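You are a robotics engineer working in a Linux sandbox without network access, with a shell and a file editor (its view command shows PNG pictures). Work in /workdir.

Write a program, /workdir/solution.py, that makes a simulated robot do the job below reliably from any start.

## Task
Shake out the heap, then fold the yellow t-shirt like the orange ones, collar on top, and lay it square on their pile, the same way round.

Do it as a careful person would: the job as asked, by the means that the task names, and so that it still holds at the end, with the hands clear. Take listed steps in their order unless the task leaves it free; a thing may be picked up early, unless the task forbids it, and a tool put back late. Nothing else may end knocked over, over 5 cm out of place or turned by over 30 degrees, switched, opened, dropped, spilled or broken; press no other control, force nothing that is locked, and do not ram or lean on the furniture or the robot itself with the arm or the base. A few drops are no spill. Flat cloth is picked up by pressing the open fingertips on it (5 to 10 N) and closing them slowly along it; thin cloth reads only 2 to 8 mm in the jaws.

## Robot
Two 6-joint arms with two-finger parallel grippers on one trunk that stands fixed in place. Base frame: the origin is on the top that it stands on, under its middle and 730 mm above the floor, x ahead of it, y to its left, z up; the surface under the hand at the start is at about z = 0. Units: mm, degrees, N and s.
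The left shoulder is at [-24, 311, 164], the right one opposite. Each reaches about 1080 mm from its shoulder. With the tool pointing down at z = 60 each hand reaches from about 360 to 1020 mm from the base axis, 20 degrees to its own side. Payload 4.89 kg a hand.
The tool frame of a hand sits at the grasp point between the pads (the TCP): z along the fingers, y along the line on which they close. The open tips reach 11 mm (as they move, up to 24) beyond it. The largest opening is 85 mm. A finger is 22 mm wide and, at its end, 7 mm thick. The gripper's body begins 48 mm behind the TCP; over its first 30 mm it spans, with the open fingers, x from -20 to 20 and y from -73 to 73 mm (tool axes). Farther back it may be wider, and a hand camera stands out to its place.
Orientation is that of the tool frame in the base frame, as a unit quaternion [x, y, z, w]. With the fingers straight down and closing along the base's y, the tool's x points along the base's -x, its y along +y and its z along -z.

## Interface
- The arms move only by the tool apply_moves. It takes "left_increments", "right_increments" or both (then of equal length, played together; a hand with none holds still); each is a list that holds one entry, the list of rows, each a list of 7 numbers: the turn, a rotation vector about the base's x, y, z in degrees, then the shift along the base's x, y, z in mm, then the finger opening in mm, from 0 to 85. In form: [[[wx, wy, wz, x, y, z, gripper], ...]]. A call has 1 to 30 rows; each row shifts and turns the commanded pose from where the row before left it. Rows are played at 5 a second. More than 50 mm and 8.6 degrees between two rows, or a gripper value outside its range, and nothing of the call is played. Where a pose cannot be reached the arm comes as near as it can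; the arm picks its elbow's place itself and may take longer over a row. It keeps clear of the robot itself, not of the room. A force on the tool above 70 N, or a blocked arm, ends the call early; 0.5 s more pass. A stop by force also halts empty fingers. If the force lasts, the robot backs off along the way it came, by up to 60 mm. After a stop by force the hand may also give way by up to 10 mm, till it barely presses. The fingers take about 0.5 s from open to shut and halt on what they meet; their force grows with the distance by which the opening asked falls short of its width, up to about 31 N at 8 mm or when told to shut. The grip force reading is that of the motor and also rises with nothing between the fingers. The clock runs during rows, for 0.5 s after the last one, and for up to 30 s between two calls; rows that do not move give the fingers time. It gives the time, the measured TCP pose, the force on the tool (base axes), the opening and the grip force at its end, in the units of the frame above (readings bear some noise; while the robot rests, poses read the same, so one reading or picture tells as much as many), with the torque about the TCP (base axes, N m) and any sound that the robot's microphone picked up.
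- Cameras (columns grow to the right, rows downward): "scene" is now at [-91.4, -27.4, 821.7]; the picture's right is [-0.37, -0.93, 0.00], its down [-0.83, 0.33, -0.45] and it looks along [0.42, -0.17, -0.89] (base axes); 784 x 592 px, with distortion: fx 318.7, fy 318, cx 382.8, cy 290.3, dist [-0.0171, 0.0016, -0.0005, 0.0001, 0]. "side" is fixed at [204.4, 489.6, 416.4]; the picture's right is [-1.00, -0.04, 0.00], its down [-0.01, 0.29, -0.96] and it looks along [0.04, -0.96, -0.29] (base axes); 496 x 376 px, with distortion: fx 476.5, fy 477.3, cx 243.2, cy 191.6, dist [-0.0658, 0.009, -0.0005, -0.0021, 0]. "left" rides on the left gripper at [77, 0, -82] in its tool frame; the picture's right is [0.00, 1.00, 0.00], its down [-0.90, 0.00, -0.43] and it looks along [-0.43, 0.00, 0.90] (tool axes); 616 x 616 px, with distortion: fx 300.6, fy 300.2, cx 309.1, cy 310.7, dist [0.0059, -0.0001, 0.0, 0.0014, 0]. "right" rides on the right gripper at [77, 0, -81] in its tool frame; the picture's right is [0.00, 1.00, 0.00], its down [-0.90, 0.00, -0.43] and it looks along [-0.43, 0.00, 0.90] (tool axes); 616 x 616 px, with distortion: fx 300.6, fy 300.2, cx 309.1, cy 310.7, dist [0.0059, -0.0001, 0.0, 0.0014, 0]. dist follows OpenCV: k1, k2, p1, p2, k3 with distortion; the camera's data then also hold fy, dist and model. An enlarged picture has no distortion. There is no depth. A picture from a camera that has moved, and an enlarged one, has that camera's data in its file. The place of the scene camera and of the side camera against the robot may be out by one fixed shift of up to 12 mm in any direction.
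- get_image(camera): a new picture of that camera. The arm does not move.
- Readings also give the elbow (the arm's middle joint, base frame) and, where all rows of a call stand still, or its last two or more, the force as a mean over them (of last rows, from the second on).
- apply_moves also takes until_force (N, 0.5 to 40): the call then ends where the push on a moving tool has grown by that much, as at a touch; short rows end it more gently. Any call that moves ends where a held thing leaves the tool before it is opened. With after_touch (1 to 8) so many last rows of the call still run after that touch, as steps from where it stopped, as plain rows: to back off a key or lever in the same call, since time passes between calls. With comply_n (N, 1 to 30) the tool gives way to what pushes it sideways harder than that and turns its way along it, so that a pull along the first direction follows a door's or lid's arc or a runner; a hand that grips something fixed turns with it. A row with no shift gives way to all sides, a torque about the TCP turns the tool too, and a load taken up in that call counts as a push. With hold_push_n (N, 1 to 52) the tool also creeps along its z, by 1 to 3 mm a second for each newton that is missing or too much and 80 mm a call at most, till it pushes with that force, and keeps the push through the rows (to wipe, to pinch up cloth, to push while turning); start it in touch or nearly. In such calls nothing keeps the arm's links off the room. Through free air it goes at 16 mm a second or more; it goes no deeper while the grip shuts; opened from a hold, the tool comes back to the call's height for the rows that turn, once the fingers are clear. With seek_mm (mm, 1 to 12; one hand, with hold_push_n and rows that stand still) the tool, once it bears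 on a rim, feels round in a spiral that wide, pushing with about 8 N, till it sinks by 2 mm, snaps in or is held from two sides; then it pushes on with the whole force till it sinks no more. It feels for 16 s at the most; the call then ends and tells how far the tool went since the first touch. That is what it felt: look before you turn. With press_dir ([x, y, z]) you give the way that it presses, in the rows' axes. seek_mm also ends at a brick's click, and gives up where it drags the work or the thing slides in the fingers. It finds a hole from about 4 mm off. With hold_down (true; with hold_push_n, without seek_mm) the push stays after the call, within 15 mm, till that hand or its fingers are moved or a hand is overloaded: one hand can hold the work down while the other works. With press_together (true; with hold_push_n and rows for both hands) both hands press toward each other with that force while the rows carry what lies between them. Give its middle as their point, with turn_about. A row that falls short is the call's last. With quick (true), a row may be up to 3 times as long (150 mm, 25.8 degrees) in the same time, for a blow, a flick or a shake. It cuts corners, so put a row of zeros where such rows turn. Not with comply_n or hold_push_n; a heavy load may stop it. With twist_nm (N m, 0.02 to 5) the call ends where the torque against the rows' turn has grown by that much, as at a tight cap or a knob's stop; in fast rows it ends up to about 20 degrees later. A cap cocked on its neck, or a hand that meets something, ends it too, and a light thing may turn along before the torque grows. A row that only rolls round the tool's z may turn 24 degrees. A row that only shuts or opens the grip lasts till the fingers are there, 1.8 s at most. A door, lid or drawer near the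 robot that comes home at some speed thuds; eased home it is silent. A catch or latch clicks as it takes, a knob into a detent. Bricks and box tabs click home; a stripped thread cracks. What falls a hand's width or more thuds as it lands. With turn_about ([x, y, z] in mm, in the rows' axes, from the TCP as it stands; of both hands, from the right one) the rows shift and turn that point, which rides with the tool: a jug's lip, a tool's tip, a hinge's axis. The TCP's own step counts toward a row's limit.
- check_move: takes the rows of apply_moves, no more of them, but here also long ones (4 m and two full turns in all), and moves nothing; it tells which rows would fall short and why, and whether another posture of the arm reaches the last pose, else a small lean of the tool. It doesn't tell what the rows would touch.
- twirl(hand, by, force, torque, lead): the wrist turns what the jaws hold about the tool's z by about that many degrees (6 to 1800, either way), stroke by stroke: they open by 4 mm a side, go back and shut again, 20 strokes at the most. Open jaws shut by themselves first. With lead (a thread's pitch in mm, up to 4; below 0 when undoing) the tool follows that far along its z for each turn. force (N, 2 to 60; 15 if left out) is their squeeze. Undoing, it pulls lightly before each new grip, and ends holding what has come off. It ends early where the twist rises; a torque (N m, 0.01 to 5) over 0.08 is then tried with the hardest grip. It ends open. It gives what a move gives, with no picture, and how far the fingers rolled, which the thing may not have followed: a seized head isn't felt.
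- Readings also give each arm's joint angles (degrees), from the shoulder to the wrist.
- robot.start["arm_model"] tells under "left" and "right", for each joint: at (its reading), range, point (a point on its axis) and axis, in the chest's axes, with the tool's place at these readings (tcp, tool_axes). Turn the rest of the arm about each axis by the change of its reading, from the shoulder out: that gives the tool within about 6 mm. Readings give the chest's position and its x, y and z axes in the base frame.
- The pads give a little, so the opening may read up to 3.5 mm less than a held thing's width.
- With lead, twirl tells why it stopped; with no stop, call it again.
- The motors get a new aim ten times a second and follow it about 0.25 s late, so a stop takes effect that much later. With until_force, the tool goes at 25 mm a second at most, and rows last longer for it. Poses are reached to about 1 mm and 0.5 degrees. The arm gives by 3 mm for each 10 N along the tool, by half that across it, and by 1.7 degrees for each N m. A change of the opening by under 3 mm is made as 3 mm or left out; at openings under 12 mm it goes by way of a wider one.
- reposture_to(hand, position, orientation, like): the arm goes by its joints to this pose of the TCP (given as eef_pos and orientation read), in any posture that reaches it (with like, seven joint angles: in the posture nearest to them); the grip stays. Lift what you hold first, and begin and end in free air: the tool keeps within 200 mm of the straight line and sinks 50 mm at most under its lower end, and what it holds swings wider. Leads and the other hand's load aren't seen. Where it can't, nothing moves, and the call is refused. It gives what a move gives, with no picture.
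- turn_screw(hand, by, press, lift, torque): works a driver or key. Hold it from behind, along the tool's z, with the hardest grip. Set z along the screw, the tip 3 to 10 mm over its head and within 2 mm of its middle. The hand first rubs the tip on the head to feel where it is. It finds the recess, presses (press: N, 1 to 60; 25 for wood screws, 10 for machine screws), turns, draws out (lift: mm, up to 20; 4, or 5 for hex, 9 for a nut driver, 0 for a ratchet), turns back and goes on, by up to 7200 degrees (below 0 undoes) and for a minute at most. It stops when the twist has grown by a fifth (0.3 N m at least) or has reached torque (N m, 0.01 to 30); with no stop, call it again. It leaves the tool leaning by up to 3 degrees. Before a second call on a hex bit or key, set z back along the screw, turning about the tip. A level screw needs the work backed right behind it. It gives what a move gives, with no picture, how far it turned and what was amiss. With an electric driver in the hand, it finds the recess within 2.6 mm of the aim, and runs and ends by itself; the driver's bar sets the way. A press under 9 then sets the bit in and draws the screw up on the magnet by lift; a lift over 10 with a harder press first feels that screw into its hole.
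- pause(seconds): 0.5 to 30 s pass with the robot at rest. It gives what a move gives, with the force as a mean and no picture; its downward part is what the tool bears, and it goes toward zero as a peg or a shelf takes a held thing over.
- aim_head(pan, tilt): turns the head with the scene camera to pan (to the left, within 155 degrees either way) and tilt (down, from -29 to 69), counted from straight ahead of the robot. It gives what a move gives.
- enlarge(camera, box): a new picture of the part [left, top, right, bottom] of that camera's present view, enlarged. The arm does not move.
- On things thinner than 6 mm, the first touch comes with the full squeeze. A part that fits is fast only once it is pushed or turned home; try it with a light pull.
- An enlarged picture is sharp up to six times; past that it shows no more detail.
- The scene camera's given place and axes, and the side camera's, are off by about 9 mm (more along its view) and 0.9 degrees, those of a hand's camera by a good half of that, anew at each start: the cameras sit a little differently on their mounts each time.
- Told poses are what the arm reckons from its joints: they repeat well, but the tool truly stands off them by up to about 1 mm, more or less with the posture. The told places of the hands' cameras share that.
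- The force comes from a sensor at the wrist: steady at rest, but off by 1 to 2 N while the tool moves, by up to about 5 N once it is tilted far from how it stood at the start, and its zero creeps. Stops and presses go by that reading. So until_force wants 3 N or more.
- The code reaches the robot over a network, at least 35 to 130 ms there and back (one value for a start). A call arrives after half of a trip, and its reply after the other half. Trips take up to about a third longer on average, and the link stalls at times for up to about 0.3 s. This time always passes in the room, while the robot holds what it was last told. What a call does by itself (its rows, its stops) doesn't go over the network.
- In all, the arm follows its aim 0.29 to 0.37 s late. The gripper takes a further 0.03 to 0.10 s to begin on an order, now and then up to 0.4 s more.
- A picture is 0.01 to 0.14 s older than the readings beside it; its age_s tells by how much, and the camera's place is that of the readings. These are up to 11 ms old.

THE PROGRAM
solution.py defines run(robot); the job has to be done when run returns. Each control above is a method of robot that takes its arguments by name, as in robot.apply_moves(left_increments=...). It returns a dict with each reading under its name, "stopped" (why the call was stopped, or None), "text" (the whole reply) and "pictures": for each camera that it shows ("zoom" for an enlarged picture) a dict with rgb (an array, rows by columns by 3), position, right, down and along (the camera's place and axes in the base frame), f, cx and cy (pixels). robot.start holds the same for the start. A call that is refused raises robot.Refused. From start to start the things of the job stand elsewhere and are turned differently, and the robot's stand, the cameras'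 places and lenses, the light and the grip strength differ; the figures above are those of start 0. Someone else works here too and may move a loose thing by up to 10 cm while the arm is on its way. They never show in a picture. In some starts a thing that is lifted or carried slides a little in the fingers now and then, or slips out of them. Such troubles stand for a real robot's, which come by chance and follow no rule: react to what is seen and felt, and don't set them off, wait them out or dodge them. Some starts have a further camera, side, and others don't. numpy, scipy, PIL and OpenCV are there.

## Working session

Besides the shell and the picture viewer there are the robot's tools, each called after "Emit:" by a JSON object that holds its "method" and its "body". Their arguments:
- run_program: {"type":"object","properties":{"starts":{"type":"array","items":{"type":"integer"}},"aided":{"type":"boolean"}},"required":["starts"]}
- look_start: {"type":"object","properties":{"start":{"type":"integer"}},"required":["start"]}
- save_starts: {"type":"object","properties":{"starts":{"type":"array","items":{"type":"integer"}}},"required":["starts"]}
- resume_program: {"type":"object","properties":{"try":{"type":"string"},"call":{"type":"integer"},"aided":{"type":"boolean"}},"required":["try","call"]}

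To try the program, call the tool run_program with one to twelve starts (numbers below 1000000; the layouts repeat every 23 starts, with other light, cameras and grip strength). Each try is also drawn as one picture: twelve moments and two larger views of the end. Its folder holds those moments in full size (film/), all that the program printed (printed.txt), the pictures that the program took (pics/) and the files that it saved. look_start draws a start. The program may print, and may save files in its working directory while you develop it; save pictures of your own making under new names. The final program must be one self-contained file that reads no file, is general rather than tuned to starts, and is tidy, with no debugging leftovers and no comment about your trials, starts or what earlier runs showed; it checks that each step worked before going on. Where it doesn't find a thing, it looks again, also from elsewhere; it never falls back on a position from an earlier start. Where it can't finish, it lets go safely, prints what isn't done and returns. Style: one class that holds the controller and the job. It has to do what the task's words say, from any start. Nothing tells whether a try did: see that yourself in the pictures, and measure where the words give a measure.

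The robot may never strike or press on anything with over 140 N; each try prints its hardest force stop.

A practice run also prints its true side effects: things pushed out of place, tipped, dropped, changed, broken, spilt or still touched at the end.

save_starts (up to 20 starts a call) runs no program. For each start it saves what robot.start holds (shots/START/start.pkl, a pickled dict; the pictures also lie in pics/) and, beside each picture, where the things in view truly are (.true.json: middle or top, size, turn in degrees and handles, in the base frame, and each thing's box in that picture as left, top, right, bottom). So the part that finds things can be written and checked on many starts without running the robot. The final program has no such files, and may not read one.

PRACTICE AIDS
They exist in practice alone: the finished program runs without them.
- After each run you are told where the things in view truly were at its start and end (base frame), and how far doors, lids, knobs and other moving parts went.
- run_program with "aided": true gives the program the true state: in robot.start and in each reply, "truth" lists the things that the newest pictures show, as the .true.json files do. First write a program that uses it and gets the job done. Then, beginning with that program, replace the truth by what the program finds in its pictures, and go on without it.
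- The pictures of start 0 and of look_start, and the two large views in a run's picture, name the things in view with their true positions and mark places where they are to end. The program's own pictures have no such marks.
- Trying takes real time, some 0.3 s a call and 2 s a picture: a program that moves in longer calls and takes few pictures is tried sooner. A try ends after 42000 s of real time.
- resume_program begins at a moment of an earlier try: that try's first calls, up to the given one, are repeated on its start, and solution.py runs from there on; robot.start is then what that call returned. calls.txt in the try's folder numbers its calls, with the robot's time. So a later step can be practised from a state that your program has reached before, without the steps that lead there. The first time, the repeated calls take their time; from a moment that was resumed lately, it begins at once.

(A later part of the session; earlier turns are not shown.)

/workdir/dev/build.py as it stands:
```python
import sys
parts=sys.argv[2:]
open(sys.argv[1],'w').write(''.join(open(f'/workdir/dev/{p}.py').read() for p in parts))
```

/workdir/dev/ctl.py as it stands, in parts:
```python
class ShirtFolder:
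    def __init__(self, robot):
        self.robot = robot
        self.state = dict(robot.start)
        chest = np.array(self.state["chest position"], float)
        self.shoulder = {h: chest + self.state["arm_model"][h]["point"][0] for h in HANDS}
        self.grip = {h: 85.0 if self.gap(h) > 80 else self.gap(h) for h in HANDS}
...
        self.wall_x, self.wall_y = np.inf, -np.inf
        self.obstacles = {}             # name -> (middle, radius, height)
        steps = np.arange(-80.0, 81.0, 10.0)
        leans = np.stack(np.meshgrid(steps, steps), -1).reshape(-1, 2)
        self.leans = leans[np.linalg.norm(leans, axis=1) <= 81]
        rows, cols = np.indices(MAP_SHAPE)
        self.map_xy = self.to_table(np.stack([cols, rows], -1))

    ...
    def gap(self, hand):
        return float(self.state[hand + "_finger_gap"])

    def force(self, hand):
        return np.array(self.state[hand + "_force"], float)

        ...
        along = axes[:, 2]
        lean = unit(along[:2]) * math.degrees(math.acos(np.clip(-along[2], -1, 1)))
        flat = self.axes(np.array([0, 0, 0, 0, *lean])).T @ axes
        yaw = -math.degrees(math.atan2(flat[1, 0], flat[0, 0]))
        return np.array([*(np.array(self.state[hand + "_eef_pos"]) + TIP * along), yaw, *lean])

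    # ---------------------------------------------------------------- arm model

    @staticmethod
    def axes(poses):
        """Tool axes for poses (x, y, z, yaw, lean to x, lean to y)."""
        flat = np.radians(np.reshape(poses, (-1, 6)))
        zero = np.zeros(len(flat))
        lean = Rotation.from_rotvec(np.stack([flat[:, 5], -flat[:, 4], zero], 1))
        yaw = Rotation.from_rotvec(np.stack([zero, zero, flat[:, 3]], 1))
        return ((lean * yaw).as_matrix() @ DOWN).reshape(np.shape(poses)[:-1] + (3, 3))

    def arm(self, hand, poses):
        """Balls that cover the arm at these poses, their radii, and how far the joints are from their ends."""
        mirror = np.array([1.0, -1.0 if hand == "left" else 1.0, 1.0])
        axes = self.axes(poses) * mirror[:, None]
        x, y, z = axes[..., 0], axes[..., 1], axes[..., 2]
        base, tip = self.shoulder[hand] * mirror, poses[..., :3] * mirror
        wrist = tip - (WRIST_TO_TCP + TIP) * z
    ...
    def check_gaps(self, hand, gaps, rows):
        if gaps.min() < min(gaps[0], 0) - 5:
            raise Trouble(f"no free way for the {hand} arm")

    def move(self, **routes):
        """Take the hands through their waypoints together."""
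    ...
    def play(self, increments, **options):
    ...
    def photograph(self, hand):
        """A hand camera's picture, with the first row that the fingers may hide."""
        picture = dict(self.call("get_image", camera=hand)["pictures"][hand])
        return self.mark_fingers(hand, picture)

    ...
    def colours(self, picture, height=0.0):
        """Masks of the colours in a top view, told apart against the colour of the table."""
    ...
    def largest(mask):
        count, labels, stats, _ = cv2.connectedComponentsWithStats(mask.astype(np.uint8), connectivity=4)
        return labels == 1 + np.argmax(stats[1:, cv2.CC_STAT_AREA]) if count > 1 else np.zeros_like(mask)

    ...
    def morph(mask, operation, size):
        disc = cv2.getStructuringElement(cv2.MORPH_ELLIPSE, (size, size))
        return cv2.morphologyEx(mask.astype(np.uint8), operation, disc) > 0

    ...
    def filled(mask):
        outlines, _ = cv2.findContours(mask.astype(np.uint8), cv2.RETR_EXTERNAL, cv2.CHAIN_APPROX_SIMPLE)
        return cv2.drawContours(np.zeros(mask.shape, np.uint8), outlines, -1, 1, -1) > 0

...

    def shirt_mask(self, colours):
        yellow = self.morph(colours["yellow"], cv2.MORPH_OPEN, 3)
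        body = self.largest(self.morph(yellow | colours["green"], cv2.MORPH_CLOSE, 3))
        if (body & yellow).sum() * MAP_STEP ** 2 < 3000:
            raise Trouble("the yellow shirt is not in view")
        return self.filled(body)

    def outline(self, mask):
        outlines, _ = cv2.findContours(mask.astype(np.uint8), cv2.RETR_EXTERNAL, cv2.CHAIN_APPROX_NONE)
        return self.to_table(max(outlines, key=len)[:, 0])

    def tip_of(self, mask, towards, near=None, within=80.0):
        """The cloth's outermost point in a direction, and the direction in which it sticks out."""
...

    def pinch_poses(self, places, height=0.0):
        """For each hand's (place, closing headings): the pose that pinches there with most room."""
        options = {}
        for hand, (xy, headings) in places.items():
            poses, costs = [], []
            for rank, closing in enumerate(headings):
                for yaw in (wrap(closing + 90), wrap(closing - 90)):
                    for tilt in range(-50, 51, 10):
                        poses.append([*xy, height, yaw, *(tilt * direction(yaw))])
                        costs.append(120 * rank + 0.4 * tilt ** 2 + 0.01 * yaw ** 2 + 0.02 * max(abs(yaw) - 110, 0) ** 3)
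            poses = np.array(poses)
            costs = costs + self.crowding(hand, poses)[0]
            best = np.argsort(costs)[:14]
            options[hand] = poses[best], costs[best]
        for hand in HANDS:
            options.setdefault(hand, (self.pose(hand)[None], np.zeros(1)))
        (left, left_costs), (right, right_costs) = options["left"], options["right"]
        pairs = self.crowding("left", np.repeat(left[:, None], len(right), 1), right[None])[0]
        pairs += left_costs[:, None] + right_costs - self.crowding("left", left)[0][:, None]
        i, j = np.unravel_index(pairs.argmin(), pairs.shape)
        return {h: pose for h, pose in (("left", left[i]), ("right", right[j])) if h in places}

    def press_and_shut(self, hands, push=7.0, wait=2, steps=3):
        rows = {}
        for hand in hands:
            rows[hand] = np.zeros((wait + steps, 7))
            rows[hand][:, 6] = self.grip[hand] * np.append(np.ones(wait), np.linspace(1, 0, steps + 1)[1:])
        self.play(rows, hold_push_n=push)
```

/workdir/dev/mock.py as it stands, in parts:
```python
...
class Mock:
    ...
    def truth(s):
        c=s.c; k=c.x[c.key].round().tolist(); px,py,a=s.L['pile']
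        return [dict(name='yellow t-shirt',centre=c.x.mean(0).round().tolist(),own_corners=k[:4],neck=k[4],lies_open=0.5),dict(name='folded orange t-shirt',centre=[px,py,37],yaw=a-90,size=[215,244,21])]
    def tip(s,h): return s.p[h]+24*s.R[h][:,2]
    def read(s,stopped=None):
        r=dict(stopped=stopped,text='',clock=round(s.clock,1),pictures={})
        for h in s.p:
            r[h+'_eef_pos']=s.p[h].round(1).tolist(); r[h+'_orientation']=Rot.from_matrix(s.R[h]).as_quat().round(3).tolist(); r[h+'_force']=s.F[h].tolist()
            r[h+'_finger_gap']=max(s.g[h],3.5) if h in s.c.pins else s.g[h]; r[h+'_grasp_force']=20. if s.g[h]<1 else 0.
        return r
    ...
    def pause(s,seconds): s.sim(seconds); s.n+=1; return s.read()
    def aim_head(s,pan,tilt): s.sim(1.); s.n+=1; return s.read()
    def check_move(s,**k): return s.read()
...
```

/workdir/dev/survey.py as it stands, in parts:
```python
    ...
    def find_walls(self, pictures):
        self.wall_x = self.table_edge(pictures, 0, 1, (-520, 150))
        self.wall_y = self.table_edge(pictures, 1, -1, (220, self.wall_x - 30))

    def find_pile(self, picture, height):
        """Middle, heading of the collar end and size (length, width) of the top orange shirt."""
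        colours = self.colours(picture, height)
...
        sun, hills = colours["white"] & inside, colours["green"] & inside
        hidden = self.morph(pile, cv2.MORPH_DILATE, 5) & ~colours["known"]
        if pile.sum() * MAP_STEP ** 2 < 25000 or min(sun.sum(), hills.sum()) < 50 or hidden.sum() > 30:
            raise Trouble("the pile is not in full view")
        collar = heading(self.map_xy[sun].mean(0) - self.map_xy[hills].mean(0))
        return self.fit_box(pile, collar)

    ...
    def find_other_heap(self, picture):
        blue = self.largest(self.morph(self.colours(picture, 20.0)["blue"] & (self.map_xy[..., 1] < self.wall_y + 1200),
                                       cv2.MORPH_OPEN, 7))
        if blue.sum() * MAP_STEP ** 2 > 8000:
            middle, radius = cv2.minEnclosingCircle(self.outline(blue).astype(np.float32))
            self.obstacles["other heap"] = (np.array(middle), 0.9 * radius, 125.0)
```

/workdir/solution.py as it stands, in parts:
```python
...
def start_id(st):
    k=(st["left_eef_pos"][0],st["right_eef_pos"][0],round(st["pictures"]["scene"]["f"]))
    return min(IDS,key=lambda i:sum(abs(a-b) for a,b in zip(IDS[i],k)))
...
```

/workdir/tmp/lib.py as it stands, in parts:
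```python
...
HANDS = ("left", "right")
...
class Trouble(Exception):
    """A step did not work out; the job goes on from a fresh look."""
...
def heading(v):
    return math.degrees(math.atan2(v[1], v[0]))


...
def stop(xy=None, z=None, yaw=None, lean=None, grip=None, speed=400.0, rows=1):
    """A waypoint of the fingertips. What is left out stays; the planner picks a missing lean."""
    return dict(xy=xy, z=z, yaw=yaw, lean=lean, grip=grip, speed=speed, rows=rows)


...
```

View /workdir/tmp/m1.png

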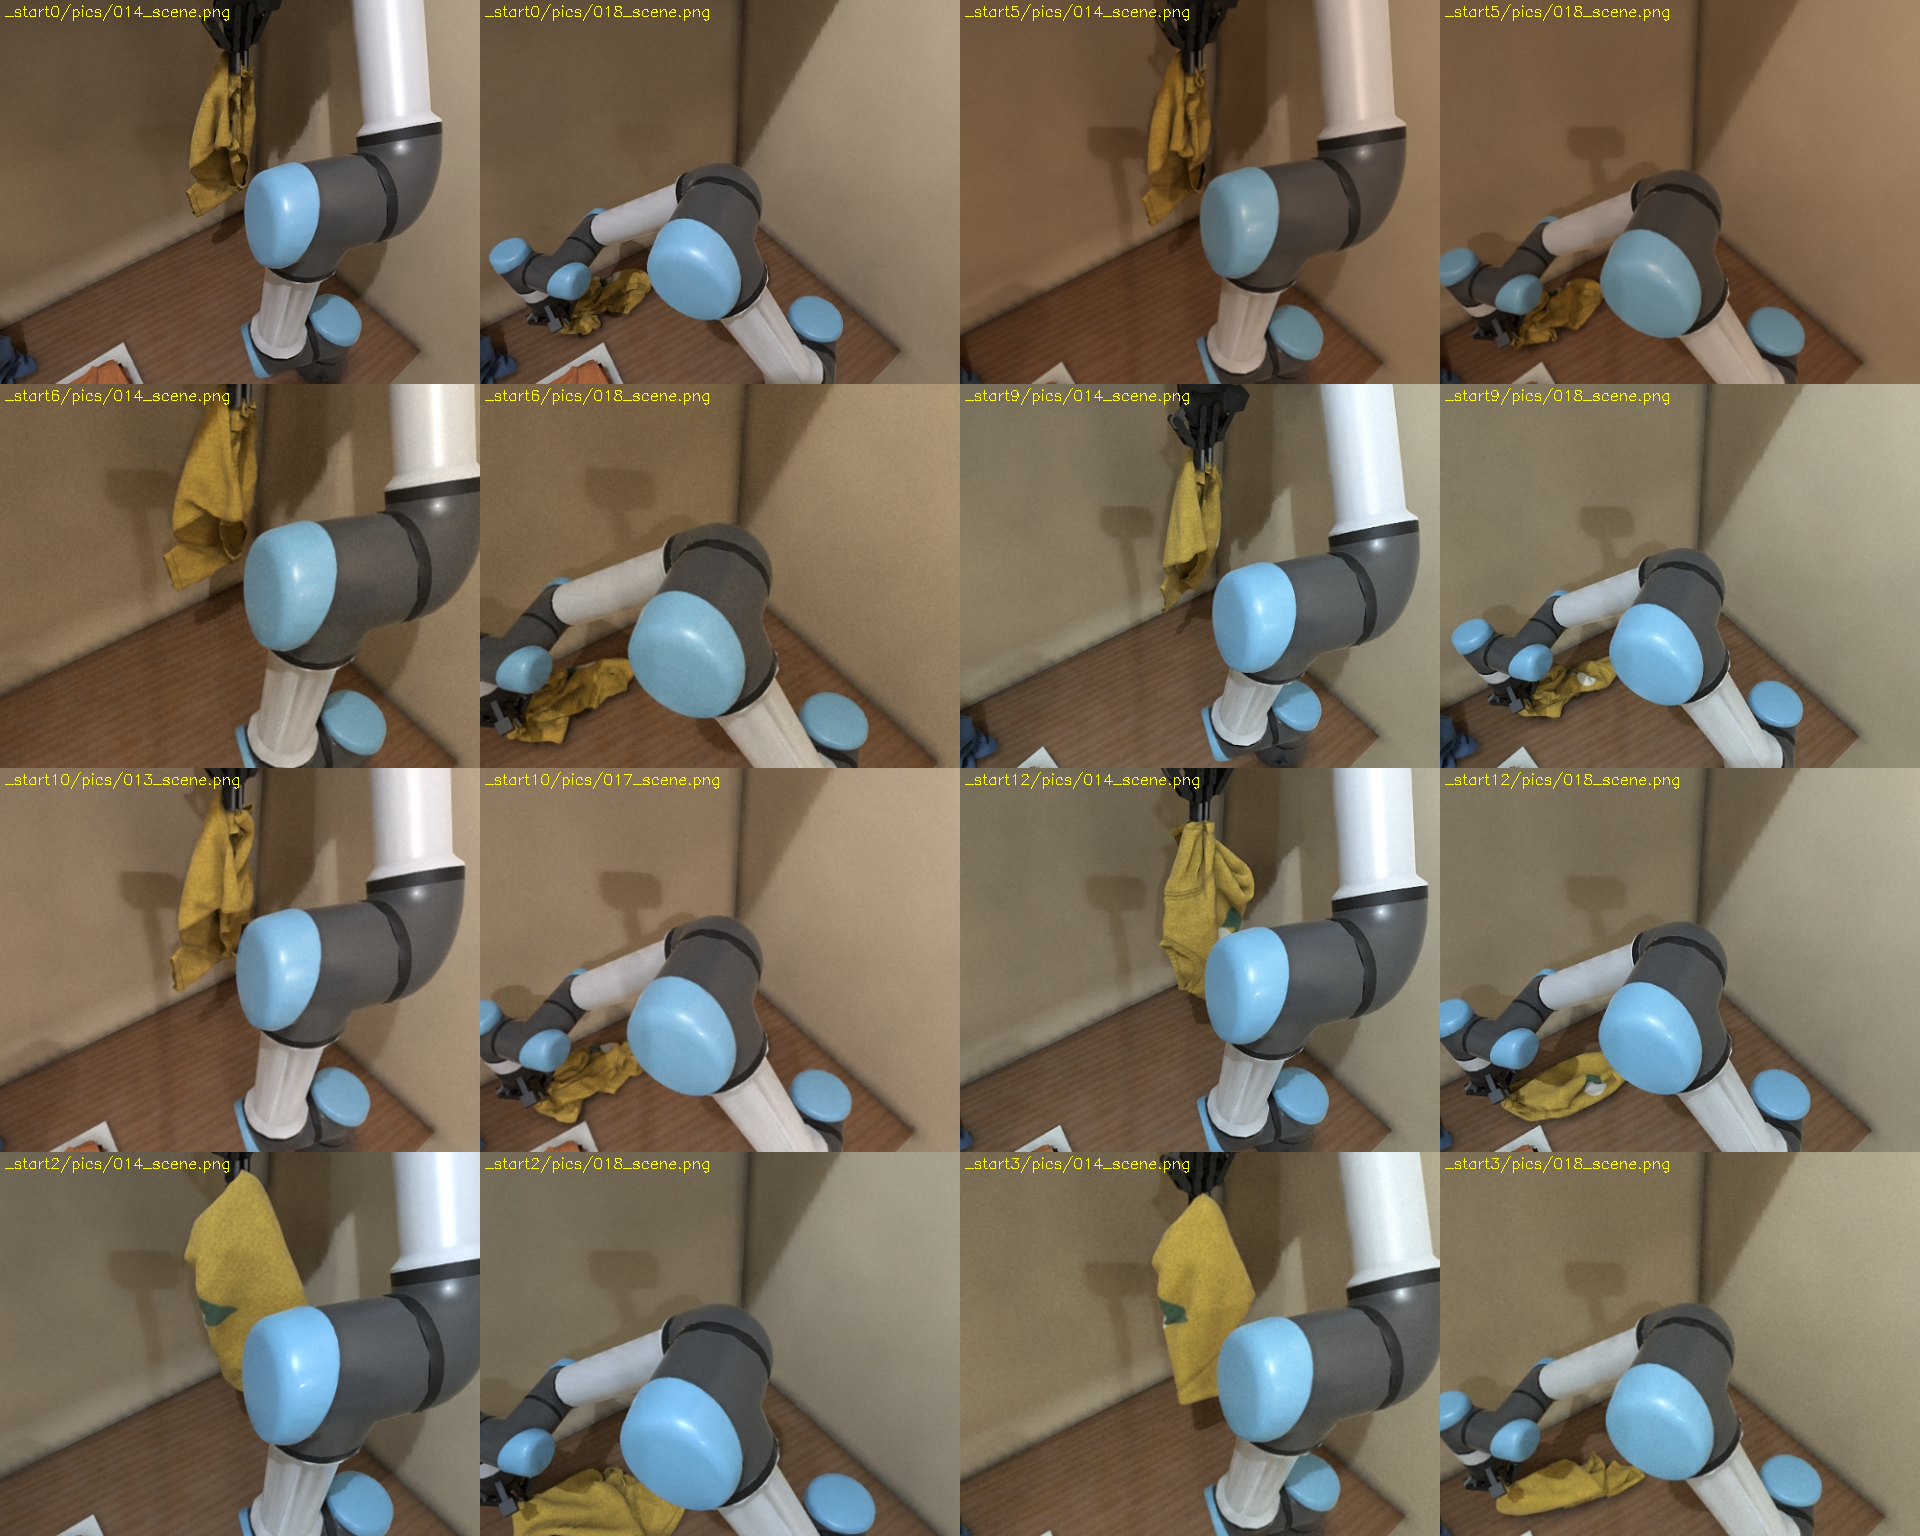

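```bash
cd /workdir; python3 - <<'E'
import re
s=open('dev/survey.py').read()
s=s.replace('''        pile = self.filled(self.largest(self.morph(self.morph(colours["orange"], cv2.MORPH_OPEN, 7), cv2.MORPH_CLOSE, 5)))
        inside = self.morph(pile, cv2.MORPH_ERODE, 5)
''','''        orange = self.morph(colours["orange"], cv2.MORPH_OPEN, 7)
        pile = self.hull(self.largest(self.morph(orange, cv2.MORPH_CLOSE, 9)))
        inside = self.morph(pile, cv2.MORPH_ERODE, 21)
''')
open('dev/survey.py','w').write(s)
s=open('dev/ctl.py').read()
s=s.replace('''    def shirt_mask(''','''    @staticmethod
    def hull(mask):
        canvas = np.zeros(mask.shape, np.uint8)
        if mask.any():
            cv2.fillConvexPoly(canvas, cv2.convexHull(cv2.findNonZero(mask.astype(np.uint8))), 1)
        return canvas > 0

    def shirt_mask(''')
s=s.replace('''        self.wall_x, self.wall_y = np.inf, -np.inf
''','''        self.camera_mount = {h: np.array([77.0, 0.0, -82.0]) for h in HANDS}
        self.wall_x, self.wall_y = np.inf, -np.inf
''')
open('dev/ctl.py','w').write(s)
E
python3 dev/build.py tmp/lib.py head ctl survey; python3 tmp/t1.py | tail -38 | cut -c1-220
```

```text
0 [array([ 78.,   1., -81.]), array([ 76.,  -0., -82.])] [25, 25] 300.6 646 -648 [650.0, -660.0]
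1 [array([ 76.,   0., -81.]), array([ 78.,  -1., -82.])] [25, 25] 300.6 498 -700 [500.0, -710.0]
2 [array([ 76.,  -0., -81.]), array([ 78.,   0., -82.])] [25, 25] 300.6 639 -656 [650.0, -660.0]
3 [array([ 77.,  -1., -81.]), array([ 77.,   1., -82.])] [25, 26] 300.6 648 -656 [650.0, -660.0]
4 [array([ 77.,  -1., -81.]), array([ 77.,   1., -82.])] [26, 26] 300.6 502 -716 [500.0, -710.0]
5 [array([ 77.,  -1., -81.]), array([ 77.,   1., -82.])] [26, 26] 300.6 644 -651 [650.0, -660.0]
6 [array([ 76.,   0., -81.]), array([ 78.,  -0., -82.])] [26, 26] 300.6 642 -652 [650.0, -660.0]
7 [array([ 78.,  -1., -81.]), array([ 76.,   0., -82.])] [25, 25] 300.6 644 -660 [650.0, -660.0]
8 [array([ 78.,  -1., -81.]), array([ 77.,   1., -82.])] [25, 25] 300.6 645 -654 [650.0, -660.0]
9 [array([ 76.,   1., -81.]), array([ 78.,  -1., -82.])] [26, 26] 300.6 640 -660 [650.0, -660.0]
10 [array([ 76.,   1., -81.]), array([ 78.,  -1., -82.])] [25, 25] 300.6 647 -658 [650.0, -660.0]
11 [array([ 76.,   0., -81.]), array([ 78.,  -0., -82.])] [25, 26] 300.6 592 -713 [600.0, -710.0]
12 [array([ 76.,  -1., -81.]), array([ 77.,   1., -82.])] [25, 25] 300.6 646 -658 [650.0, -660.0]
13 [array([ 78.,  -0., -81.]), array([ 76.,   0., -82.])] [25, 25] 300.6 592 -606 [600.0, -610.0]
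14 [array([ 78.,  -0., -81.]), array([ 76.,   0., -82.])] [25, 26] 300.6 642 -662 [650.0, -660.0]
15 [array([ 77.,   2., -81.]), array([ 77.,  -1., -82.])] [26, 26] 300.6 646 -656 [650.0, -660.0]
16 [array([ 77.,  -1., -81.]), array([ 77.,   0., -82.])] [26, 25] 300.6 640 -654 [650.0, -660.0]
17 [array([ 76.,  -1., -81.]), array([ 77.,   1., -82.])] [26, 26] 300.6 642 -650 [650.0, -660.0]
18 [array([ 76.,   1., -81.]), array([ 78.,  -1., -82.])] [26, 25] 300.6 596 -706 [600.0, -710.0]
19 [array([ 76.,   1., -81.]), array([ 77.,  -1., -81.])] [25, 26] 300.6 594 -692 [600.0, -710.0]
20 [array([ 76.,   1., -81.]), array([ 78.,  -1., -82.])] [25, 25] 300.6 648 -656 [650.0, -660.0]
21 [array([ 78.,  -0., -81.]), array([ 76.,  -0., -82.])] [25, 25] 300.6 597 -606 [600.0, -610.0]
22 [array([ 77.,   1., -81.]), array([ 77.,  -1., -82.])] [25, 25] 300.6 644 -612 [650.0, -610.0]
23 [array([ 78.,  -0., -81.]), array([ 76.,   0., -82.])] [25, 25] 300.6 647 -658 [650.0, -660.0]
24 [array([ 76.,   1., -81.]), array([ 78.,  -1., -82.])] [26, 26] 300.6 498 -704 [500.0, -710.0]
25 [array([ 77.,   1., -81.]), array([ 77.,  -0., -82.])] [26, 26] 300.6 643 -660 [650.0, -660.0]
0 645 -648 [array([245., 120.]), np.float64(0.0), array([225., 200.])] [248.0, 127.0, 2.0] [array([477., 396.]), np.float64(84.0), np.float64(125.0)] 0.07 0.04
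5 642 -651 [array([234., 142.]), np.float64(8.0), array([229., 204.])] [241.0, 142.0, 8.0] [array([481., 345.]), np.float64(118.0), np.float64(125.0)] 0.05 0.03
6 648 -651 [np.int64(0), np.int64(0), np.int64(0)] [193, 220, 0] [array([487., 354.]), np.float64(96.0), np.float64(125.0)] 0.07 0.02
9 636 -660 [array([220., 203.]), np.float64(15.0), array([214., 197.])] [226, 205, 15] [array([483., 334.]), np.float64(114.0), np.float64(125.0)] 0.05 0.03
10 642 -656 [array([236., 126.]), np.float64(-1.0), array([229., 204.])] [244.0, 128.0, 0.0] [array([484., 368.]), np.float64(97.0), np.float64(125.0)] 0.05 0.03
12 642 -657 [array([236., 148.]), np.float64(1.0), array([228., 201.])] [237, 152, 2] [array([481., 337.]), np.float64(115.0), np.float64(125.0)] 0.07 0.03
14 648 -663 [array([253., 132.]), np.float64(-3.0), array([218., 199.])] [267.0, 136.0, -1.0] [array([480., 336.]), np.float64(116.0), np.float64(125.0)] 0.05 0.03
15 648 -655 [array([201., 192.]), np.float64(3.0), array([219., 202.])] [217, 193, 3] [array([481., 344.]), np.float64(118.0), np.float64(125.0)] 0.05 0.03
2 636 -656 [array([268., 110.]), np.float64(-0.0), array([216., 196.])] [274.0, 109.0, 2.0] [array([483., 337.]), np.float64(115.0), np.float64(125.0)] 0.05 0.03
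3 641 -655 [array([227., 190.]), np.float64(2.0), array([222., 204.])] [232.0, 190.0, 0.0] [array([482., 346.]), np.float64(116.0), np.float64(125.0)] 0.06 0.03
7 643 -661 [array([202., 169.]), np.float64(3.0), array([226., 201.])] [207, 169, 3] [array([484., 370.]), np.float64(97.0), np.float64(125.0)] 0.05 0.03
8 640 -654 [array([223., 205.]), np.float64(-3.0), array([231., 204.])] [230.0, 216.0, -4.0] [array([480., 333.]), np.float64(117.0), np.float64(125.0)] 0.05 0.03
```

```bash
cd /workdir; cat >> dev/ctl.py <<'E'
    def pinch(self, places, height=0.0, opening=40.0, others=None):
        """Press the open fingertips on the cloth at each hand's place and shut them along it."""
        routes = dict(others or {})
        for hand, pose in self.pinch_poses(places, height, routes).items():
            now, lean = self.pose(hand), pose[4:6]
            level = height + 2 + 11 * math.sin(math.radians(np.linalg.norm(lean)))
            routes[hand] = [stop(z=max(now[2], height + 110), grip=opening if now[2] > 100 else None, speed=500),
                            stop(pose[:2], height + 110, pose[3], lean, opening, speed=650),
                            stop(z=level + 14, lean=lean, speed=500), stop(z=level, lean=lean)]
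        self.move(**routes)
        self.press_and_shut(places)
        self.check_hold(*places)

    def check_hold(self, *hands):
        for hand in hands:
            if self.gap(hand) < 1.0:
                raise Trouble(f"the {hand} hand holds no cloth")

E
python3 - <<'E'
s=open('/workdir/dev/ctl.py').read()
s=s.replace('''    def pinch_poses(self, places, height=0.0):''','''    def pinch_poses(self, places, height=0.0, leaving=()):''')
s=s.replace('''        for hand in HANDS:
            options.setdefault(hand, (self.pose(hand)[None], np.zeros(1)))
''','''        if leaving:
            return {h: poses[0] for h, (poses, _) in options.items()}
        for hand in HANDS:
            options.setdefault(hand, (self.pose(hand)[None], np.zeros(1)))
''')
open('/workdir/dev/ctl.py','w').write(s)
E
cat > dev/log.py <<'E'

import time, traceback
class Logged(ShirtFolder):
    def log(self,*a):
        with open('log.txt','a') as f: print(*[np.round(x,1).tolist() if isinstance(x,(np.ndarray,float,np.floating)) else x for x in a],file=f)
    n=0
    def call(self,name,**k):
        t=time.time(); r=super().call(name,**k); self.n+=1
        o={a:b for a,b in k.items() if 'increments' not in a}
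        rows=[len(b[0]) for a,b in k.items() if 'increments' in a][:1]
        self.log(f"#{self.n} t={r.get('clock')} real={time.time()-t:.0f} {name} {rows} {o}", 'STOP '+r['text'][:300] if r.get('stopped') else '')
        if name=='apply_moves':
            for h in HANDS:
                if h+'_increments' in k: self.log('     ',h,self.pose(h).round().astype(int).tolist(),'F',self.force(h),'gap',self.gap(h))
        if 'truth' in r and name=='get_image':
            y=self.truth()
            if y: self.log('      T',{a:np.round(b).astype(int).tolist() if a!='lies_open' else b for a,b in y.items() if a in('own_corners','neck','lies_open','top_z')})
        return r
    def truth(self,name='yellow'):
        t=[t for t in self.state.get('truth',[]) if name in t['name']]
        return t[0] if t else None
    def check_gaps(self,hand,gaps,rows):
        if gaps.min()<12:
            i=gaps.argmin(); self.log('      tight',hand,gaps.min(),'row',int(i),'of',len(rows),rows[i].round())
        super().check_gaps(hand,gaps,rows)
E
cat > dev/e3.py <<'E'

class Exp(Logged):
    def pic(self,c): return self.call('get_image',camera=c)['pictures'][c]
    def job(self):
        sid=start_id(self.robot.start); self.log('START',sid)
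        P=self.state['pictures']
        self.find_walls([P['left'],P['right']]); W,WY=self.wall_x,self.wall_y
        self.call('aim_head',pan=-30,tilt=52)
        self.move(left=[stop((W-320,WY+830),430,0,(0,0),speed=600)],right=[stop((W-270,WY+400),430,0,(0,0),speed=600)])
        l,r=self.photograph('left'),self.photograph('right')
        self.find_other_heap(l)
        try:
            pile=self.find_pile(l,42.); self.obstacles['pile']=(pile[0],150.,47.); self.log('pile',*pile)
        except Trouble as e: self.log(str(e))
        mask=self.shirt_mask(self.colours(r,40.)); mid=self.map_xy[mask].mean(0); self.log('heap',mid)
        park=stop((W-320,WY+1030),430,0,(0,0),speed=600)
        zg={0:60,5:40,6:75,9:60,10:25,12:50,2:60,3:40,7:75,8:25,22:60,13:60}.get(sid,60)
        self.move(left=[park],right=[stop(mid,170,grip=45,speed=600),stop(z=zg,speed=350),stop(grip=0,rows=2)])
        self.check_hold('right')
        lane=W-135; end=WY+140
        for k in range(3):
            top=480 if k==0 else 620
            y0=end+top-60
            route=[stop(((self.pose('right')[0]+lane)/2,self.pose('right')[1]),250,speed=500),stop((lane-20,y0),top+20,speed=550)]
            if k==0: route+=[stop(z=top+20+d,speed=700) for d in (0,-110,-110,0,0,-110,-110,0,0)]
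            if k==1:
                self.move(right=route); self.pic('scene'); route=[]
            route+=[stop((lane,y0-40),top-110,speed=400),stop((lane,end+70),70,speed=450),stop((lane,end),30,lean=(0,0),speed=350)]
            self.move(right=route,left=[stop(lean=(0,0))]*(len(route)-2)+[stop((W-230,end+470),400,0,speed=600)])
            self.check_hold('right')
            mask=self.shirt_mask(self.colours(self.photograph('left'),8.))
            here=self.pose('right')[:2]
            edge=self.outline(mask); far=edge[np.linalg.norm(edge-here,axis=1).argmax()]
            tip,out=self.tip_of(mask,far-here); length=np.linalg.norm(tip-here)
            self.log('tip',tip,out,'length',length)
            place=(tip-18*out,[heading(out)+90,heading(out)])
            if k>=1 and length>490 or k==2: break
            self.move(right=[stop(grip=40,lean=(0,0))])
            self.pinch({'right':place},others={'left':[stop(lean=(0,0)),park]})
        self.pinch({'left':place})
        self.spread(+1,end,W-110,380)
        self.move(left=[stop(grip=50),stop(z=130,speed=500),stop((W-250,WY+500),430,0,(0,0),85,speed=600)])
        mask=self.shirt_mask(self.colours(self.photograph('left'),8.)); self.pic('scene')
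        y=self.truth(); C=np.array(y['own_corners']); here=self.pose('right')[:2]
        tip,out=self.tip_of(mask,(-1,0)); self.log('apex',tip,out)
        s=min((2,3),key=lambda i:C[i][0])
        tip,out=self.tip_of(mask,C[s][:2]-self.map_xy[mask].mean(0),C[s][:2],15); self.log('sleeve',tip,out)
        self.pinch({'left':(tip-18*out,[heading(out)+90,heading(out)])})
        held=int(np.linalg.norm(C[:,:2]-here,axis=1).argmin()); self.log('right holds',held)
        self.spread(-1,end+20,W-440,520,width=330 if held<2 else 420)
        self.both_look()
        for k in range(1):
            y=self.truth(); C=np.array(y['own_corners'])
            if held<2: pair=sorted((min((0,1),key=lambda i:-C[i][0]),min((2,3),key=lambda i:-C[i][0])),key=lambda i:C[i][1])
            else: pair=sorted((0,1),key=lambda i:C[i][1])
            places={}
            for h,i in zip(('right','left'),pair):
                tip,out=self.tip_of(self.mask,C[i][:2]-self.map_xy[self.mask].mean(0),C[i][:2],10)
                if np.linalg.norm(tip-C[i][:2])>30: tip=C[i][:2]
                places[h]=(tip-18*out,[heading(out)+90,heading(out)]); self.log(h,i,tip,out)
            self.pinch(places)
            self.spread(-1,end+20 if held<2 else end+90,W-450,520,width=np.linalg.norm(C[pair[0]]-C[pair[1]])-50)
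            self.both_look()
    def both_look(self):
        W,WY=self.wall_x,self.wall_y
        self.move(left=[stop(grip=45),stop(z=130,speed=500),stop((W-230,WY+560),450,0,(0,0),85,speed=600)],
                  right=[stop(grip=45),stop(z=130,speed=500),stop((W-250,WY+170),450,0,(0,0),85,speed=600)])
        self.photograph('right'); self.pic('scene')
        self.mask=self.shirt_mask(self.colours(self.photograph('left'),5.))
    def spread(self,way,y_right,x_end,top,width=None):
        L,R=self.pose('left'),self.pose('right')
        if width is None: width=np.linalg.norm(L[:2]-R[:2])-25
        x0=self.wall_x-(390 if way>0 else 130)
        xm=self.wall_x-230
        self.move(left=[stop(z=110,speed=400),stop((xm,y_right+width),top,speed=500)],right=[stop(z=110,speed=400),stop((xm,y_right),top,speed=500)])
        self.check_hold(*HANDS)
        rows=np.zeros((12,7)); rows[:,4]=5
        self.play({'left':rows,'right':rows*[1,1,1,1,-1,1,1]},until_force=4.)
        L,R=self.pose('left'),self.pose('right'); width=L[1]-R[1]-6; self.log('taut',width)
        self.pic('scene')
        path=[(xm,top-90,700),(xm,top-90,700),(xm,top,700),(xm,top,700)]
        if way>0: path+=[(x0,top,350),(x0,top,350),(x0,top-60,300),(x_end-50,70,350),(x_end,25,300)]
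        else: path+=[(self.wall_x-60,top,350),(self.wall_x-60,top,350),(self.wall_x-70,top-100,300),(x_end+50,80,350),(x_end,25,300)]
        self.move(left=[stop((x,y_right+width),z,speed=v) for x,z,v in path],right=[stop((x,y_right),z,speed=v) for x,z,v in path])
        self.check_hold(*HANDS)

def run(robot):
    f=Exp(robot)
    try: f.job(); print('done',f.state['clock'])
    except Exception as e:
        f.log(traceback.format_exc()); print('FAIL',f.state.get('clock'),repr(e)[:100])
        f.pic('scene')
E
cat > dev/runmock.py <<'E'
import sys,os,importlib.util,time
sys.path[:0]=['/workdir/dev','/workdir/tmp']
from mock import Mock
spec=importlib.util.spec_from_file_location('sol',sys.argv[1]); m=importlib.util.module_from_spec(spec); spec.loader.exec_module(m)
for a in sys.argv[2:]:
    s,_,seed=a.partition(':'); out=f'/workdir/tmp/mock{s}'; r=Mock(int(s),out,seed=int(seed or 0)); os.chdir(out)
    if os.path.exists('log.txt'): os.remove('log.txt')
    t=time.time(); print(a,end=' '); m.run(r); print('   real',round(time.time()-t),'clock',round(r.clock))
E
python3 dev/build.py solution.py head ctl survey log ids e3; python3 dev/runmock.py solution.py 0; cat tmp/mock0/log.txt | cut -c1-200
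```

```text
0 done 72.4
   real 7 clock 72
START 0
#1 t=1.0 real=0 aim_head [] {'pan': -30, 'tilt': 52} 
#2 t=1.9 real=0 apply_moves [2] {'quick': True} 
      left [326, 182, 430, 0, 0, 0] F [0.0, 0.0, 0.0] gap 85.0
      right [376, -248, 430, 0, 0, 0] F [0.0, 0.0, 0.0] gap 85.0
#3 t=2.0 real=0 get_image [] {'camera': 'left'} 
      T {'own_corners': [[256, -31, 45], [174, -126, 38], [384, -99, 56], [260, -243, 42]], 'neck': [348, -193, 83], 'lies_open': 0.5}
#4 t=2.1 real=0 get_image [] {'camera': 'right'} 
      T {'own_corners': [[256, -31, 45], [174, -126, 38], [384, -99, 56], [260, -243, 42]], 'neck': [348, -193, 83], 'lies_open': 0.5}
pile [248.1, 127.6] 2.0 [243.5, 213.1]
heap [287.8, -138.3]
#5 t=4.6 real=0 apply_moves [7] {'quick': True} 
      left [326, 382, 430, 0, 0, 0] F [0.0, 0.0, 0.0] gap 85.0
      right [288, -138, 60, 0, 0, 0] F [0.0, 0.0, 0.0] gap 3.5
#6 t=9.9 real=1 apply_moves [24] {'quick': True} 
      left [416, -38, 400, 0, 0, 0] F [0.0, 0.0, 0.0] gap 85.0
      right [511, -508, 30, 0, 0, 0] F [0.0, 0.0, 0.0] gap 3.5
#7 t=10.0 real=0 get_image [] {'camera': 'left'} 
      T {'own_corners': [[402, -273, 8], [585, -341, 10], [547, -349, 11], [614, -378, 26]], 'neck': [478, -406, 13], 'lies_open': 0.5}
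tip [402.0, -274.0] [-0.4, 0.9] length 257.6
#8 t=11.0 real=0 apply_moves [1] {'quick': True} 
      right [511, -508, 30, 0, 0, 0] F [0.0, 0.0, 0.0] gap 40.0
#9 t=12.9 real=0 apply_moves [7] {'quick': True} 
      left [326, 382, 430, 0, 0, 0] F [0.0, 0.0, 0.0] gap 85.0
      right [409, -291, 2, -68, 0, 0] F [0.0, 0.0, 0.0] gap 40.0
#10 t=15.3 real=0 apply_moves [5] {'hold_push_n': 7.0} 
      right [409, -291, 2, -68, 0, 0] F [0.0, 0.0, 0.0] gap 3.5
#11 t=17.4 real=0 apply_moves [8] {'quick': True} 
      right [491, 53, 640, -68, 18, 18] F [0.0, 0.0, 0.0] gap 3.5
#12 t=17.5 real=0 get_image [] {'camera': 'scene'} 
      T {'own_corners': [[486, 81, 627], [444, 20, 395], [572, 101, 287], [522, 91, 134]], 'neck': [505, 91, 188], 'lies_open': 0.5}
#13 t=20.2 real=0 apply_moves [11] {'quick': True} 
      left [416, -38, 400, 0, 0, 0] F [0.0, 0.0, 0.0] gap 85.0
      right [511, -508, 30, -68, 0, 0] F [0.0, 0.0, 0.0] gap 3.5
#14 t=20.3 real=0 get_image [] {'camera': 'left'} 
      T {'own_corners': [[501, -513, 26], [507, -375, 1], [492, -280, 16], [518, -35, 20]], 'neck': [520, -92, 6], 'lies_open': 0.5}
tip [492.0, -34.0] [0.0, 1.0] length 473.9
#15 t=21.3 real=0 apply_moves [1] {'quick': True} 
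      right [511, -508, 30, -68, 0, 0] F [0.0, 0.0, 0.0] gap 40.0
#16 t=24.0 real=0 apply_moves [11] {'quick': True} 
      left [326, 382, 430, 0, 0, 0] F [0.0, 0.0, 0.0] gap 85.0
      right [491, -52, 2, 88, 0, 0] F [0.0, 0.0, 0.0] gap 40.0
#17 t=26.4 real=0 apply_moves [5] {'hold_push_n': 7.0} 
      right [491, -52, 2, 88, 0, 0] F [0.0, 0.0, 0.0] gap 3.5
      tight right 7.8 row 7 of 19 [491.0, 52.0, 640.0, 88.0, 25.0, 0.0, 0.0]
#18 t=30.5 real=0 apply_moves [18] {'quick': True} 
      left [416, -38, 400, 0, 0, 0] F [0.0, 0.0, 0.0] gap 85.0
      right [511, -508, 30, 88, 0, 0] F [0.0, 0.0, 0.0] gap 3.5
#19 t=30.6 real=0 get_image [] {'camera': 'left'} 
      T {'own_corners': [[479, -158, 7], [593, -218, 14], [525, -253, 9], [524, -482, 44]], 'neck': [534, -503, 17], 'lies_open': 0.5}
tip [490.0, -92.0] [-0.0, 1.0] length 416.0
#20 t=33.0 real=0 apply_moves [8] {'quick': True} 
      left [490, -110, 2, -89, 0, 0] F [0.0, 0.0, 0.0] gap 40.0
#21 t=35.4 real=0 apply_moves [5] {'hold_push_n': 7.0} 
      left [490, -110, 2, -89, 0, 0] F [0.0, 0.0, 0.0] gap 3.5
#22 t=36.9 real=0 apply_moves [5] {'quick': True} 
      left [416, -134, 380, -89, 0, 0] F [0.0, 0.0, 0.0] gap 3.5
      right [416, -508, 380, 88, 0, -10] F [0.0, 0.0, 0.0] gap 3.5
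#23 t=38.4 real=0 apply_moves [12] {'until_force': 4.0} STOP 
      left [416, -110, 380, -89, 0, 0] F [0.0, 0.0, 0.0] gap 3.5
      right [416, -533, 380, 88, 0, -10] F [0.0, 0.0, 0.0] gap 3.5
taut 417.0
#24 t=38.5 real=0 get_image [] {'camera': 'scene'} 
      T {'own_corners': [[419, -162, 375], [440, -224, 204], [417, -415, 131], [450, -518, 355]], 'neck': [430, -532, 342], 'lies_open': 0.5}
#25 t=42.2 real=0 apply_moves [16] {'quick': True} 
      left [536, -90, 25, -89, 0, 0] F [0.0, 0.0, 0.0] gap 3.5
      right [536, -507, 25, 88, 0, -10] F [0.0, 0.0, 0.0] gap 3.5
#26 t=44.4 real=0 apply_moves [7] {'quick': True} 
      left [396, -148, 430, 0, 0, 0] F [0.0, 0.0, 0.0] gap 85.0
#27 t=44.5 real=0 get_image [] {'camera': 'left'} 
      T {'own_corners': [[437, -73, 32], [395, -240, 3], [314, -354, 13], [570, -489, 4]], 'neck': [522, -513, 8], 'lies_open': 0.5}
#28 t=44.6 real=0 get_image [] {'camera': 'scene'} 
      T {'own_corners': [[437, -73, 32], [395, -240, 3], [314, -354, 13], [570, -489, 4]], 'neck': [522, -513, 8], 'lies_open': 0.5}
apex [314.0, -354.0] [-1.0, 0.1]
sleeve [314.0, -358.0] [-1.0, 0.0]
#29 t=47.0 real=0 apply_moves [8] {'quick': True} 
      left [332, -358, 4, 89, 0, -10] F [0.0, 0.0, 0.0] gap 40.0
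#30 t=49.4 real=0 apply_moves [5] {'hold_push_n': 7.0} 
      left [332, -358, 2, 89, 0, -10] F [0.0, 0.0, 0.0] gap 3.5
right holds 3
#31 t=51.3 real=0 apply_moves [7] {'quick': True} 
      left [416, -67, 520, 89, 0, -10] F [0.0, 0.0, 0.0] gap 3.5
      right [416, -488, 520, 88, 0, -10] F [0.0, 0.0, 0.0] gap 3.5
#32 t=52.0 real=0 apply_moves [12] {'until_force': 4.0} STOP 
      left [416, -62, 520, 89, 0, -10] F [0.0, 0.0, 0.0] gap 3.5
      right [416, -493, 520, 88, 0, -10] F [0.0, 0.0, 0.0] gap 3.5
taut 424.1
#33 t=52.1 real=0 get_image [] {'camera': 'scene'} 
      T {'own_corners': [[394, -104, 226], [423, -424, 165], [398, -72, 502], [446, -485, 490]], 'neck': [409, -414, 507], 'lies_open': 0.5}
#34 t=56.4 real=0 apply_moves [19] {'quick': True} 
      left [206, -63, 25, 89, 10, -10] F [0.0, 0.0, 0.0] gap 3.5
      right [206, -487, 25, 88, -20, -10] F [0.0, 0.0, 0.0] gap 3.5
#35 t=58.3 real=0 apply_moves [7] {'quick': True} 
      left [416, -88, 450, 0, 0, 0] F [0.0, 0.0, 0.0] gap 85.0
      right [396, -478, 450, 0, 0, 0] F [0.0, 0.0, 0.0] gap 85.0
#36 t=58.4 real=0 get_image [] {'camera': 'right'} 
      T {'own_corners': [[479, -102, 2], [541, -422, 6], [240, -105, 23], [245, -493, 57]], 'neck': [201, -350, 4], 'lies_open': 0.5}
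#37 t=58.5 real=0 get_image [] {'camera': 'scene'} 
      T {'own_corners': [[479, -102, 2], [541, -422, 6], [240, -105, 23], [245, -493, 57]], 'neck': [201, -350, 4], 'lies_open': 0.5}
#38 t=58.6 real=0 get_image [] {'camera': 'left'} 
      T {'own_corners': [[479, -102, 2], [541, -422, 6], [240, -105, 23], [245, -493, 57]], 'neck': [201, -350, 4], 'lies_open': 0.5}
right 1 [542.0, -424.0] [0.8, -0.6]
left 0 [478.0, -102.0] [0.5, 0.8]
#39 t=60.6 real=0 apply_moves [6] {'quick': True} 
      left [468, -117, 2, 58, 0, 0] F [0.0, 0.0, 0.0] gap 40.0
      right [527, -414, 2, -35, 0, 0] F [0.0, 0.0, 0.0] gap 40.0
#40 t=63.0 real=0 apply_moves [5] {'hold_push_n': 7.0} 
      left [468, -117, 2, 58, 0, 0] F [0.0, 0.0, 0.0] gap 3.5
      right [527, -414, 2, -35, 0, 0] F [0.0, 0.0, 0.0] gap 3.5
#41 t=64.9 real=0 apply_moves [7] {'quick': True} 
      left [416, -142, 520, 58, 0, -8] F [0.0, 0.0, 0.0] gap 3.5
      right [416, -418, 520, -35, 0, 0] F [0.0, 0.0, 0.0] gap 3.5
#42 t=66.0 real=0 apply_moves [12] {'until_force': 4.0} STOP 
      left [416, -127, 520, 58, 0, -8] F [0.0, 0.0, 0.0] gap 3.5
      right [416, -432, 520, -35, 0, 0] F [0.0, 0.0, 0.0] gap 3.5
taut 299.9
#43 t=66.1 real=0 get_image [] {'camera': 'scene'} 
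      T {'own_corners': [[426, -111, 518], [430, -441, 520], [359, -161, 141], [408, -446, 125]], 'neck': [411, -306, 113], 'lies_open': 0.5}
#44 t=70.4 real=0 apply_moves [19] {'quick': True} 
      left [196, -118, 25, 58, 10, -10] F [0.0, 0.0, 0.0] gap 3.5
      right [196, -418, 25, -35, -37, 0] F [0.0, 0.0, 0.0] gap 3.5
#45 t=72.1 real=0 apply_moves [6] {'quick': True} 
      left [416, -88, 450, 0, 0, 0] F [0.0, 0.0, 0.0] gap 85.0
      right [396, -478, 450, 0, 0, 0] F [0.0, 0.0, 0.0] gap 85.0
#46 t=72.2 real=0 get_image [] {'camera': 'right'} 
      T {'own_corners': [[182, -120, 13], [198, -428, 4], [565, -72, 2], [557, -416, 4]], 'neck': [573, -280, 11], 'lies_open': 0.5}
#47 t=72.3 real=0 get_image [] {'camera': 'scene'} 
      T {'own_corners': [[182, -120, 13], [198, -428, 4], [565, -72, 2], [557, -416, 4]], 'neck': [573, -280, 11], 'lies_open': 0.5}
#48 t=72.4 real=0 get_image [] {'camera': 'left'} 
      T {'own_corners': [[182, -120, 13], [198, -428, 4], [565, -72, 2], [557, -416, 4]], 'neck': [573, -280, 11], 'lies_open': 0.5}
```

```bash
cd /workdir; python3 - <<'E'
s=open('dev/e3.py').read()
s=s.replace("[heading(out)+90,heading(out)]","self.hd(out)")
s=s.replace("    def job(self):\n        sid=start_id(self.robot.start);","""    def hd(self,out): return [heading(out)+90,heading(out)][::1 if self.sid in(0,5,6,2,3,22) else -1]
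    def press_and_shut(self,hands,**k):
        try: super().press_and_shut(hands,**k)
        except Trouble as e:
            self.log('PRESS',str(e))
            if 'refused' not in str(e) or len(hands)<2: raise
            for h in hands: super().press_and_shut([h],**k)
    def job(self):
        self.sid=sid=start_id(self.robot.start);""")
open('dev/e3.py','w').write(s)
E
python3 dev/build.py solution.py head ctl survey log ids e3; python3 dev/runmock.py solution.py 5 9 2 7 22 13; grep -h -A8 Traceback tmp/mock*/log.txt | tail -30; grep -H tight tmp/mock*/log.txt
```

```text
5 done 74.2
   real 7 clock 74
9 done 73.5
   real 7 clock 74
2 done 73.5
   real 7 clock 74
7 done 71.8
   real 7 clock 72
22 FAIL 44.0 Trouble('no free way for the left arm')
   real 4 clock 44
13 FAIL 69.5 Trouble('no free way for the left arm')
   real 7 clock 70
Traceback (most recent call last):
  File "/workdir/solution.py", line 603, in run
    try: f.job(); print('done',f.state['clock'])
         ~~~~~^^
  File "/workdir/solution.py", line 577, in job
    self.both_look()
    ~~~~~~~~~~~~~~^^
  File "/workdir/solution.py", line 580, in both_look
    self.move(left=[stop(grip=45),stop(z=130,speed=500),stop((W-230,WY+560),450,0,(0,0),85,speed=600)],
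--
Traceback (most recent call last):
  File "/workdir/solution.py", line 603, in run
    try: f.job(); print('done',f.state['clock'])
         ~~~~~^^
  File "/workdir/solution.py", line 562, in job
    self.pinch({'left':(tip-18*out,self.hd(out))})
    ~~~~~~~~~~^^^^^^^^^^^^^^^^^^^^^^^^^^^^^^^^^^^^
  File "/workdir/solution.py", line 405, in pinch
    self.move(**routes)
tmp/mock0/log.txt:      tight right 7.8 row 7 of 19 [491.0, 52.0, 640.0, 88.0, 25.0, 0.0, 0.0]
tmp/mock13/log.txt:      tight right 8.8 row 24 of 25 [457.0, -466.0, 30.0, -0.0, 0.0, 0.0, 0.0]
tmp/mock13/log.txt:      tight right 8.8 row 0 of 2 [457.0, -466.0, 30.0, -0.0, 0.0, 0.0, 0.0]
tmp/mock13/log.txt:      tight right 8.8 row 0 of 8 [457.0, -466.0, 30.0, -0.0, 0.0, 0.0, 40.0]
tmp/mock13/log.txt:      tight right 8.8 row 11 of 12 [457.0, -466.0, 30.0, 6.0, 0.0, 0.0, 0.0]
tmp/mock13/log.txt:      tight right 8.8 row 0 of 2 [457.0, -466.0, 30.0, 6.0, -0.0, 0.0, 0.0]
tmp/mock13/log.txt:      tight right 8.8 row 0 of 8 [457.0, -466.0, 30.0, 6.0, -0.0, 0.0, 40.0]
tmp/mock13/log.txt:      tight right 8.8 row 20 of 21 [457.0, -466.0, 30.0, 2.0, 0.0, 0.0, 0.0]
tmp/mock13/log.txt:      tight right 8.8 row 0 of 6 [457.0, -466.0, 30.0, 2.0, 0.0, 0.0, 0.0]
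tmp/mock13/log.txt:      tight left -1.8 row 5 of 8 [320.0, -355.0, 110.0, 81.0, -3.0, -20.0, 40.0]
tmp/mock13/log.txt:      tight left -4.3 row 6 of 9 [216.0, -406.0, 110.0, 48.0, -27.0, -30.0, 40.0]
tmp/mock13/log.txt:      tight left 8.6 row 2 of 8 [216.0, -406.0, 110.0, 48.0, -38.0, -30.0, 0.0]
tmp/mock13/log.txt:      tight left 9.4 row 19 of 20 [142.0, -330.0, 25.0, 48.0, -72.0, -10.0, 0.0]
tmp/mock13/log.txt:      tight right 9.4 row 19 of 20 [142.0, -446.0, 25.0, 90.0, -38.0, 0.0, 0.0]
tmp/mock13/log.txt:      tight left -63.0 row 2 of 8 [142.0, -330.0, 130.0, 48.0, -72.0, -5.0, 45.0]
tmp/mock2/log.txt:      tight left 5.5 row 5 of 8 [364.0, -376.0, 110.0, -64.0, 4.0, -9.0, 40.0]
tmp/mock22/log.txt:      tight right 2.6 row 24 of 25 [509.0, -472.0, 30.0, -0.0, 0.0, 0.0, 0.0]
tmp/mock22/log.txt:      tight right 2.5 row 0 of 2 [509.0, -472.0, 30.0, -0.0, 0.0, 0.0, 0.0]
tmp/mock22/log.txt:      tight right 2.5 row 0 of 8 [509.0, -472.0, 30.0, -0.0, 0.0, 0.0, 40.0]
tmp/mock22/log.txt:      tight right 2.6 row 11 of 12 [509.0, -472.0, 30.0, -77.0, 0.0, 0.0, 0.0]
tmp/mock22/log.txt:      tight right 2.6 row 0 of 2 [509.0, -472.0, 30.0, -77.0, 0.0, 0.0, 0.0]
tmp/mock22/log.txt:      tight right 2.6 row 0 of 8 [509.0, -472.0, 30.0, -77.0, 0.0, 0.0, 40.0]
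tmp/mock22/log.txt:      tight right 2.6 row 18 of 19 [509.0, -472.0, 30.0, -57.0, 0.0, 0.0, 0.0]
tmp/mock22/log.txt:      tight right 2.5 row 0 of 6 [509.0, -472.0, 30.0, -57.0, -0.0, 0.0, 0.0]
tmp/mock22/log.txt:      tight left -23.2 row 6 of 9 [404.0, -368.0, 110.0, -82.0, 4.0, -30.0, 40.0]
tmp/mock5/log.txt:      tight right 9.9 row 7 of 19 [489.0, 49.0, 640.0, 88.0, 25.0, 0.0, 0.0]
tmp/mock5/log.txt:      tight right 8.6 row 0 of 17 [414.0, -561.0, 380.0, 88.0, -0.0, -10.0, 0.0]
tmp/mock9/log.txt:      tight right 5.6 row 0 of 20 [410.0, -560.0, 520.0, 66.0, 0.0, -0.0, 0.0]
```

```bash
cd /workdir; sed -i 's/stop((lane,end),30,lean=(0,0),speed=350)/stop((lane,end),30,speed=350)/; s/self.move(right=\[stop(grip=40,lean=(0,0))\])/self.move(right=[stop(grip=40,lean=self.pose("right")[4:6])])/' dev/e3.py; sed -i 's/min(gaps\[0\], 0) - 5:/min(gaps[0], 0) - 12:/' dev/ctl.py; python3 dev/build.py solution.py head ctl survey log ids e3; python3 dev/runmock.py solution.py 22 13 0
```

```text
22 done 72.6
   real 7 clock 73
13 FAIL 44.0 Trouble('no free way for the left arm')
   real 4 clock 44
0 done 71.9
   real 7 clock 72
```

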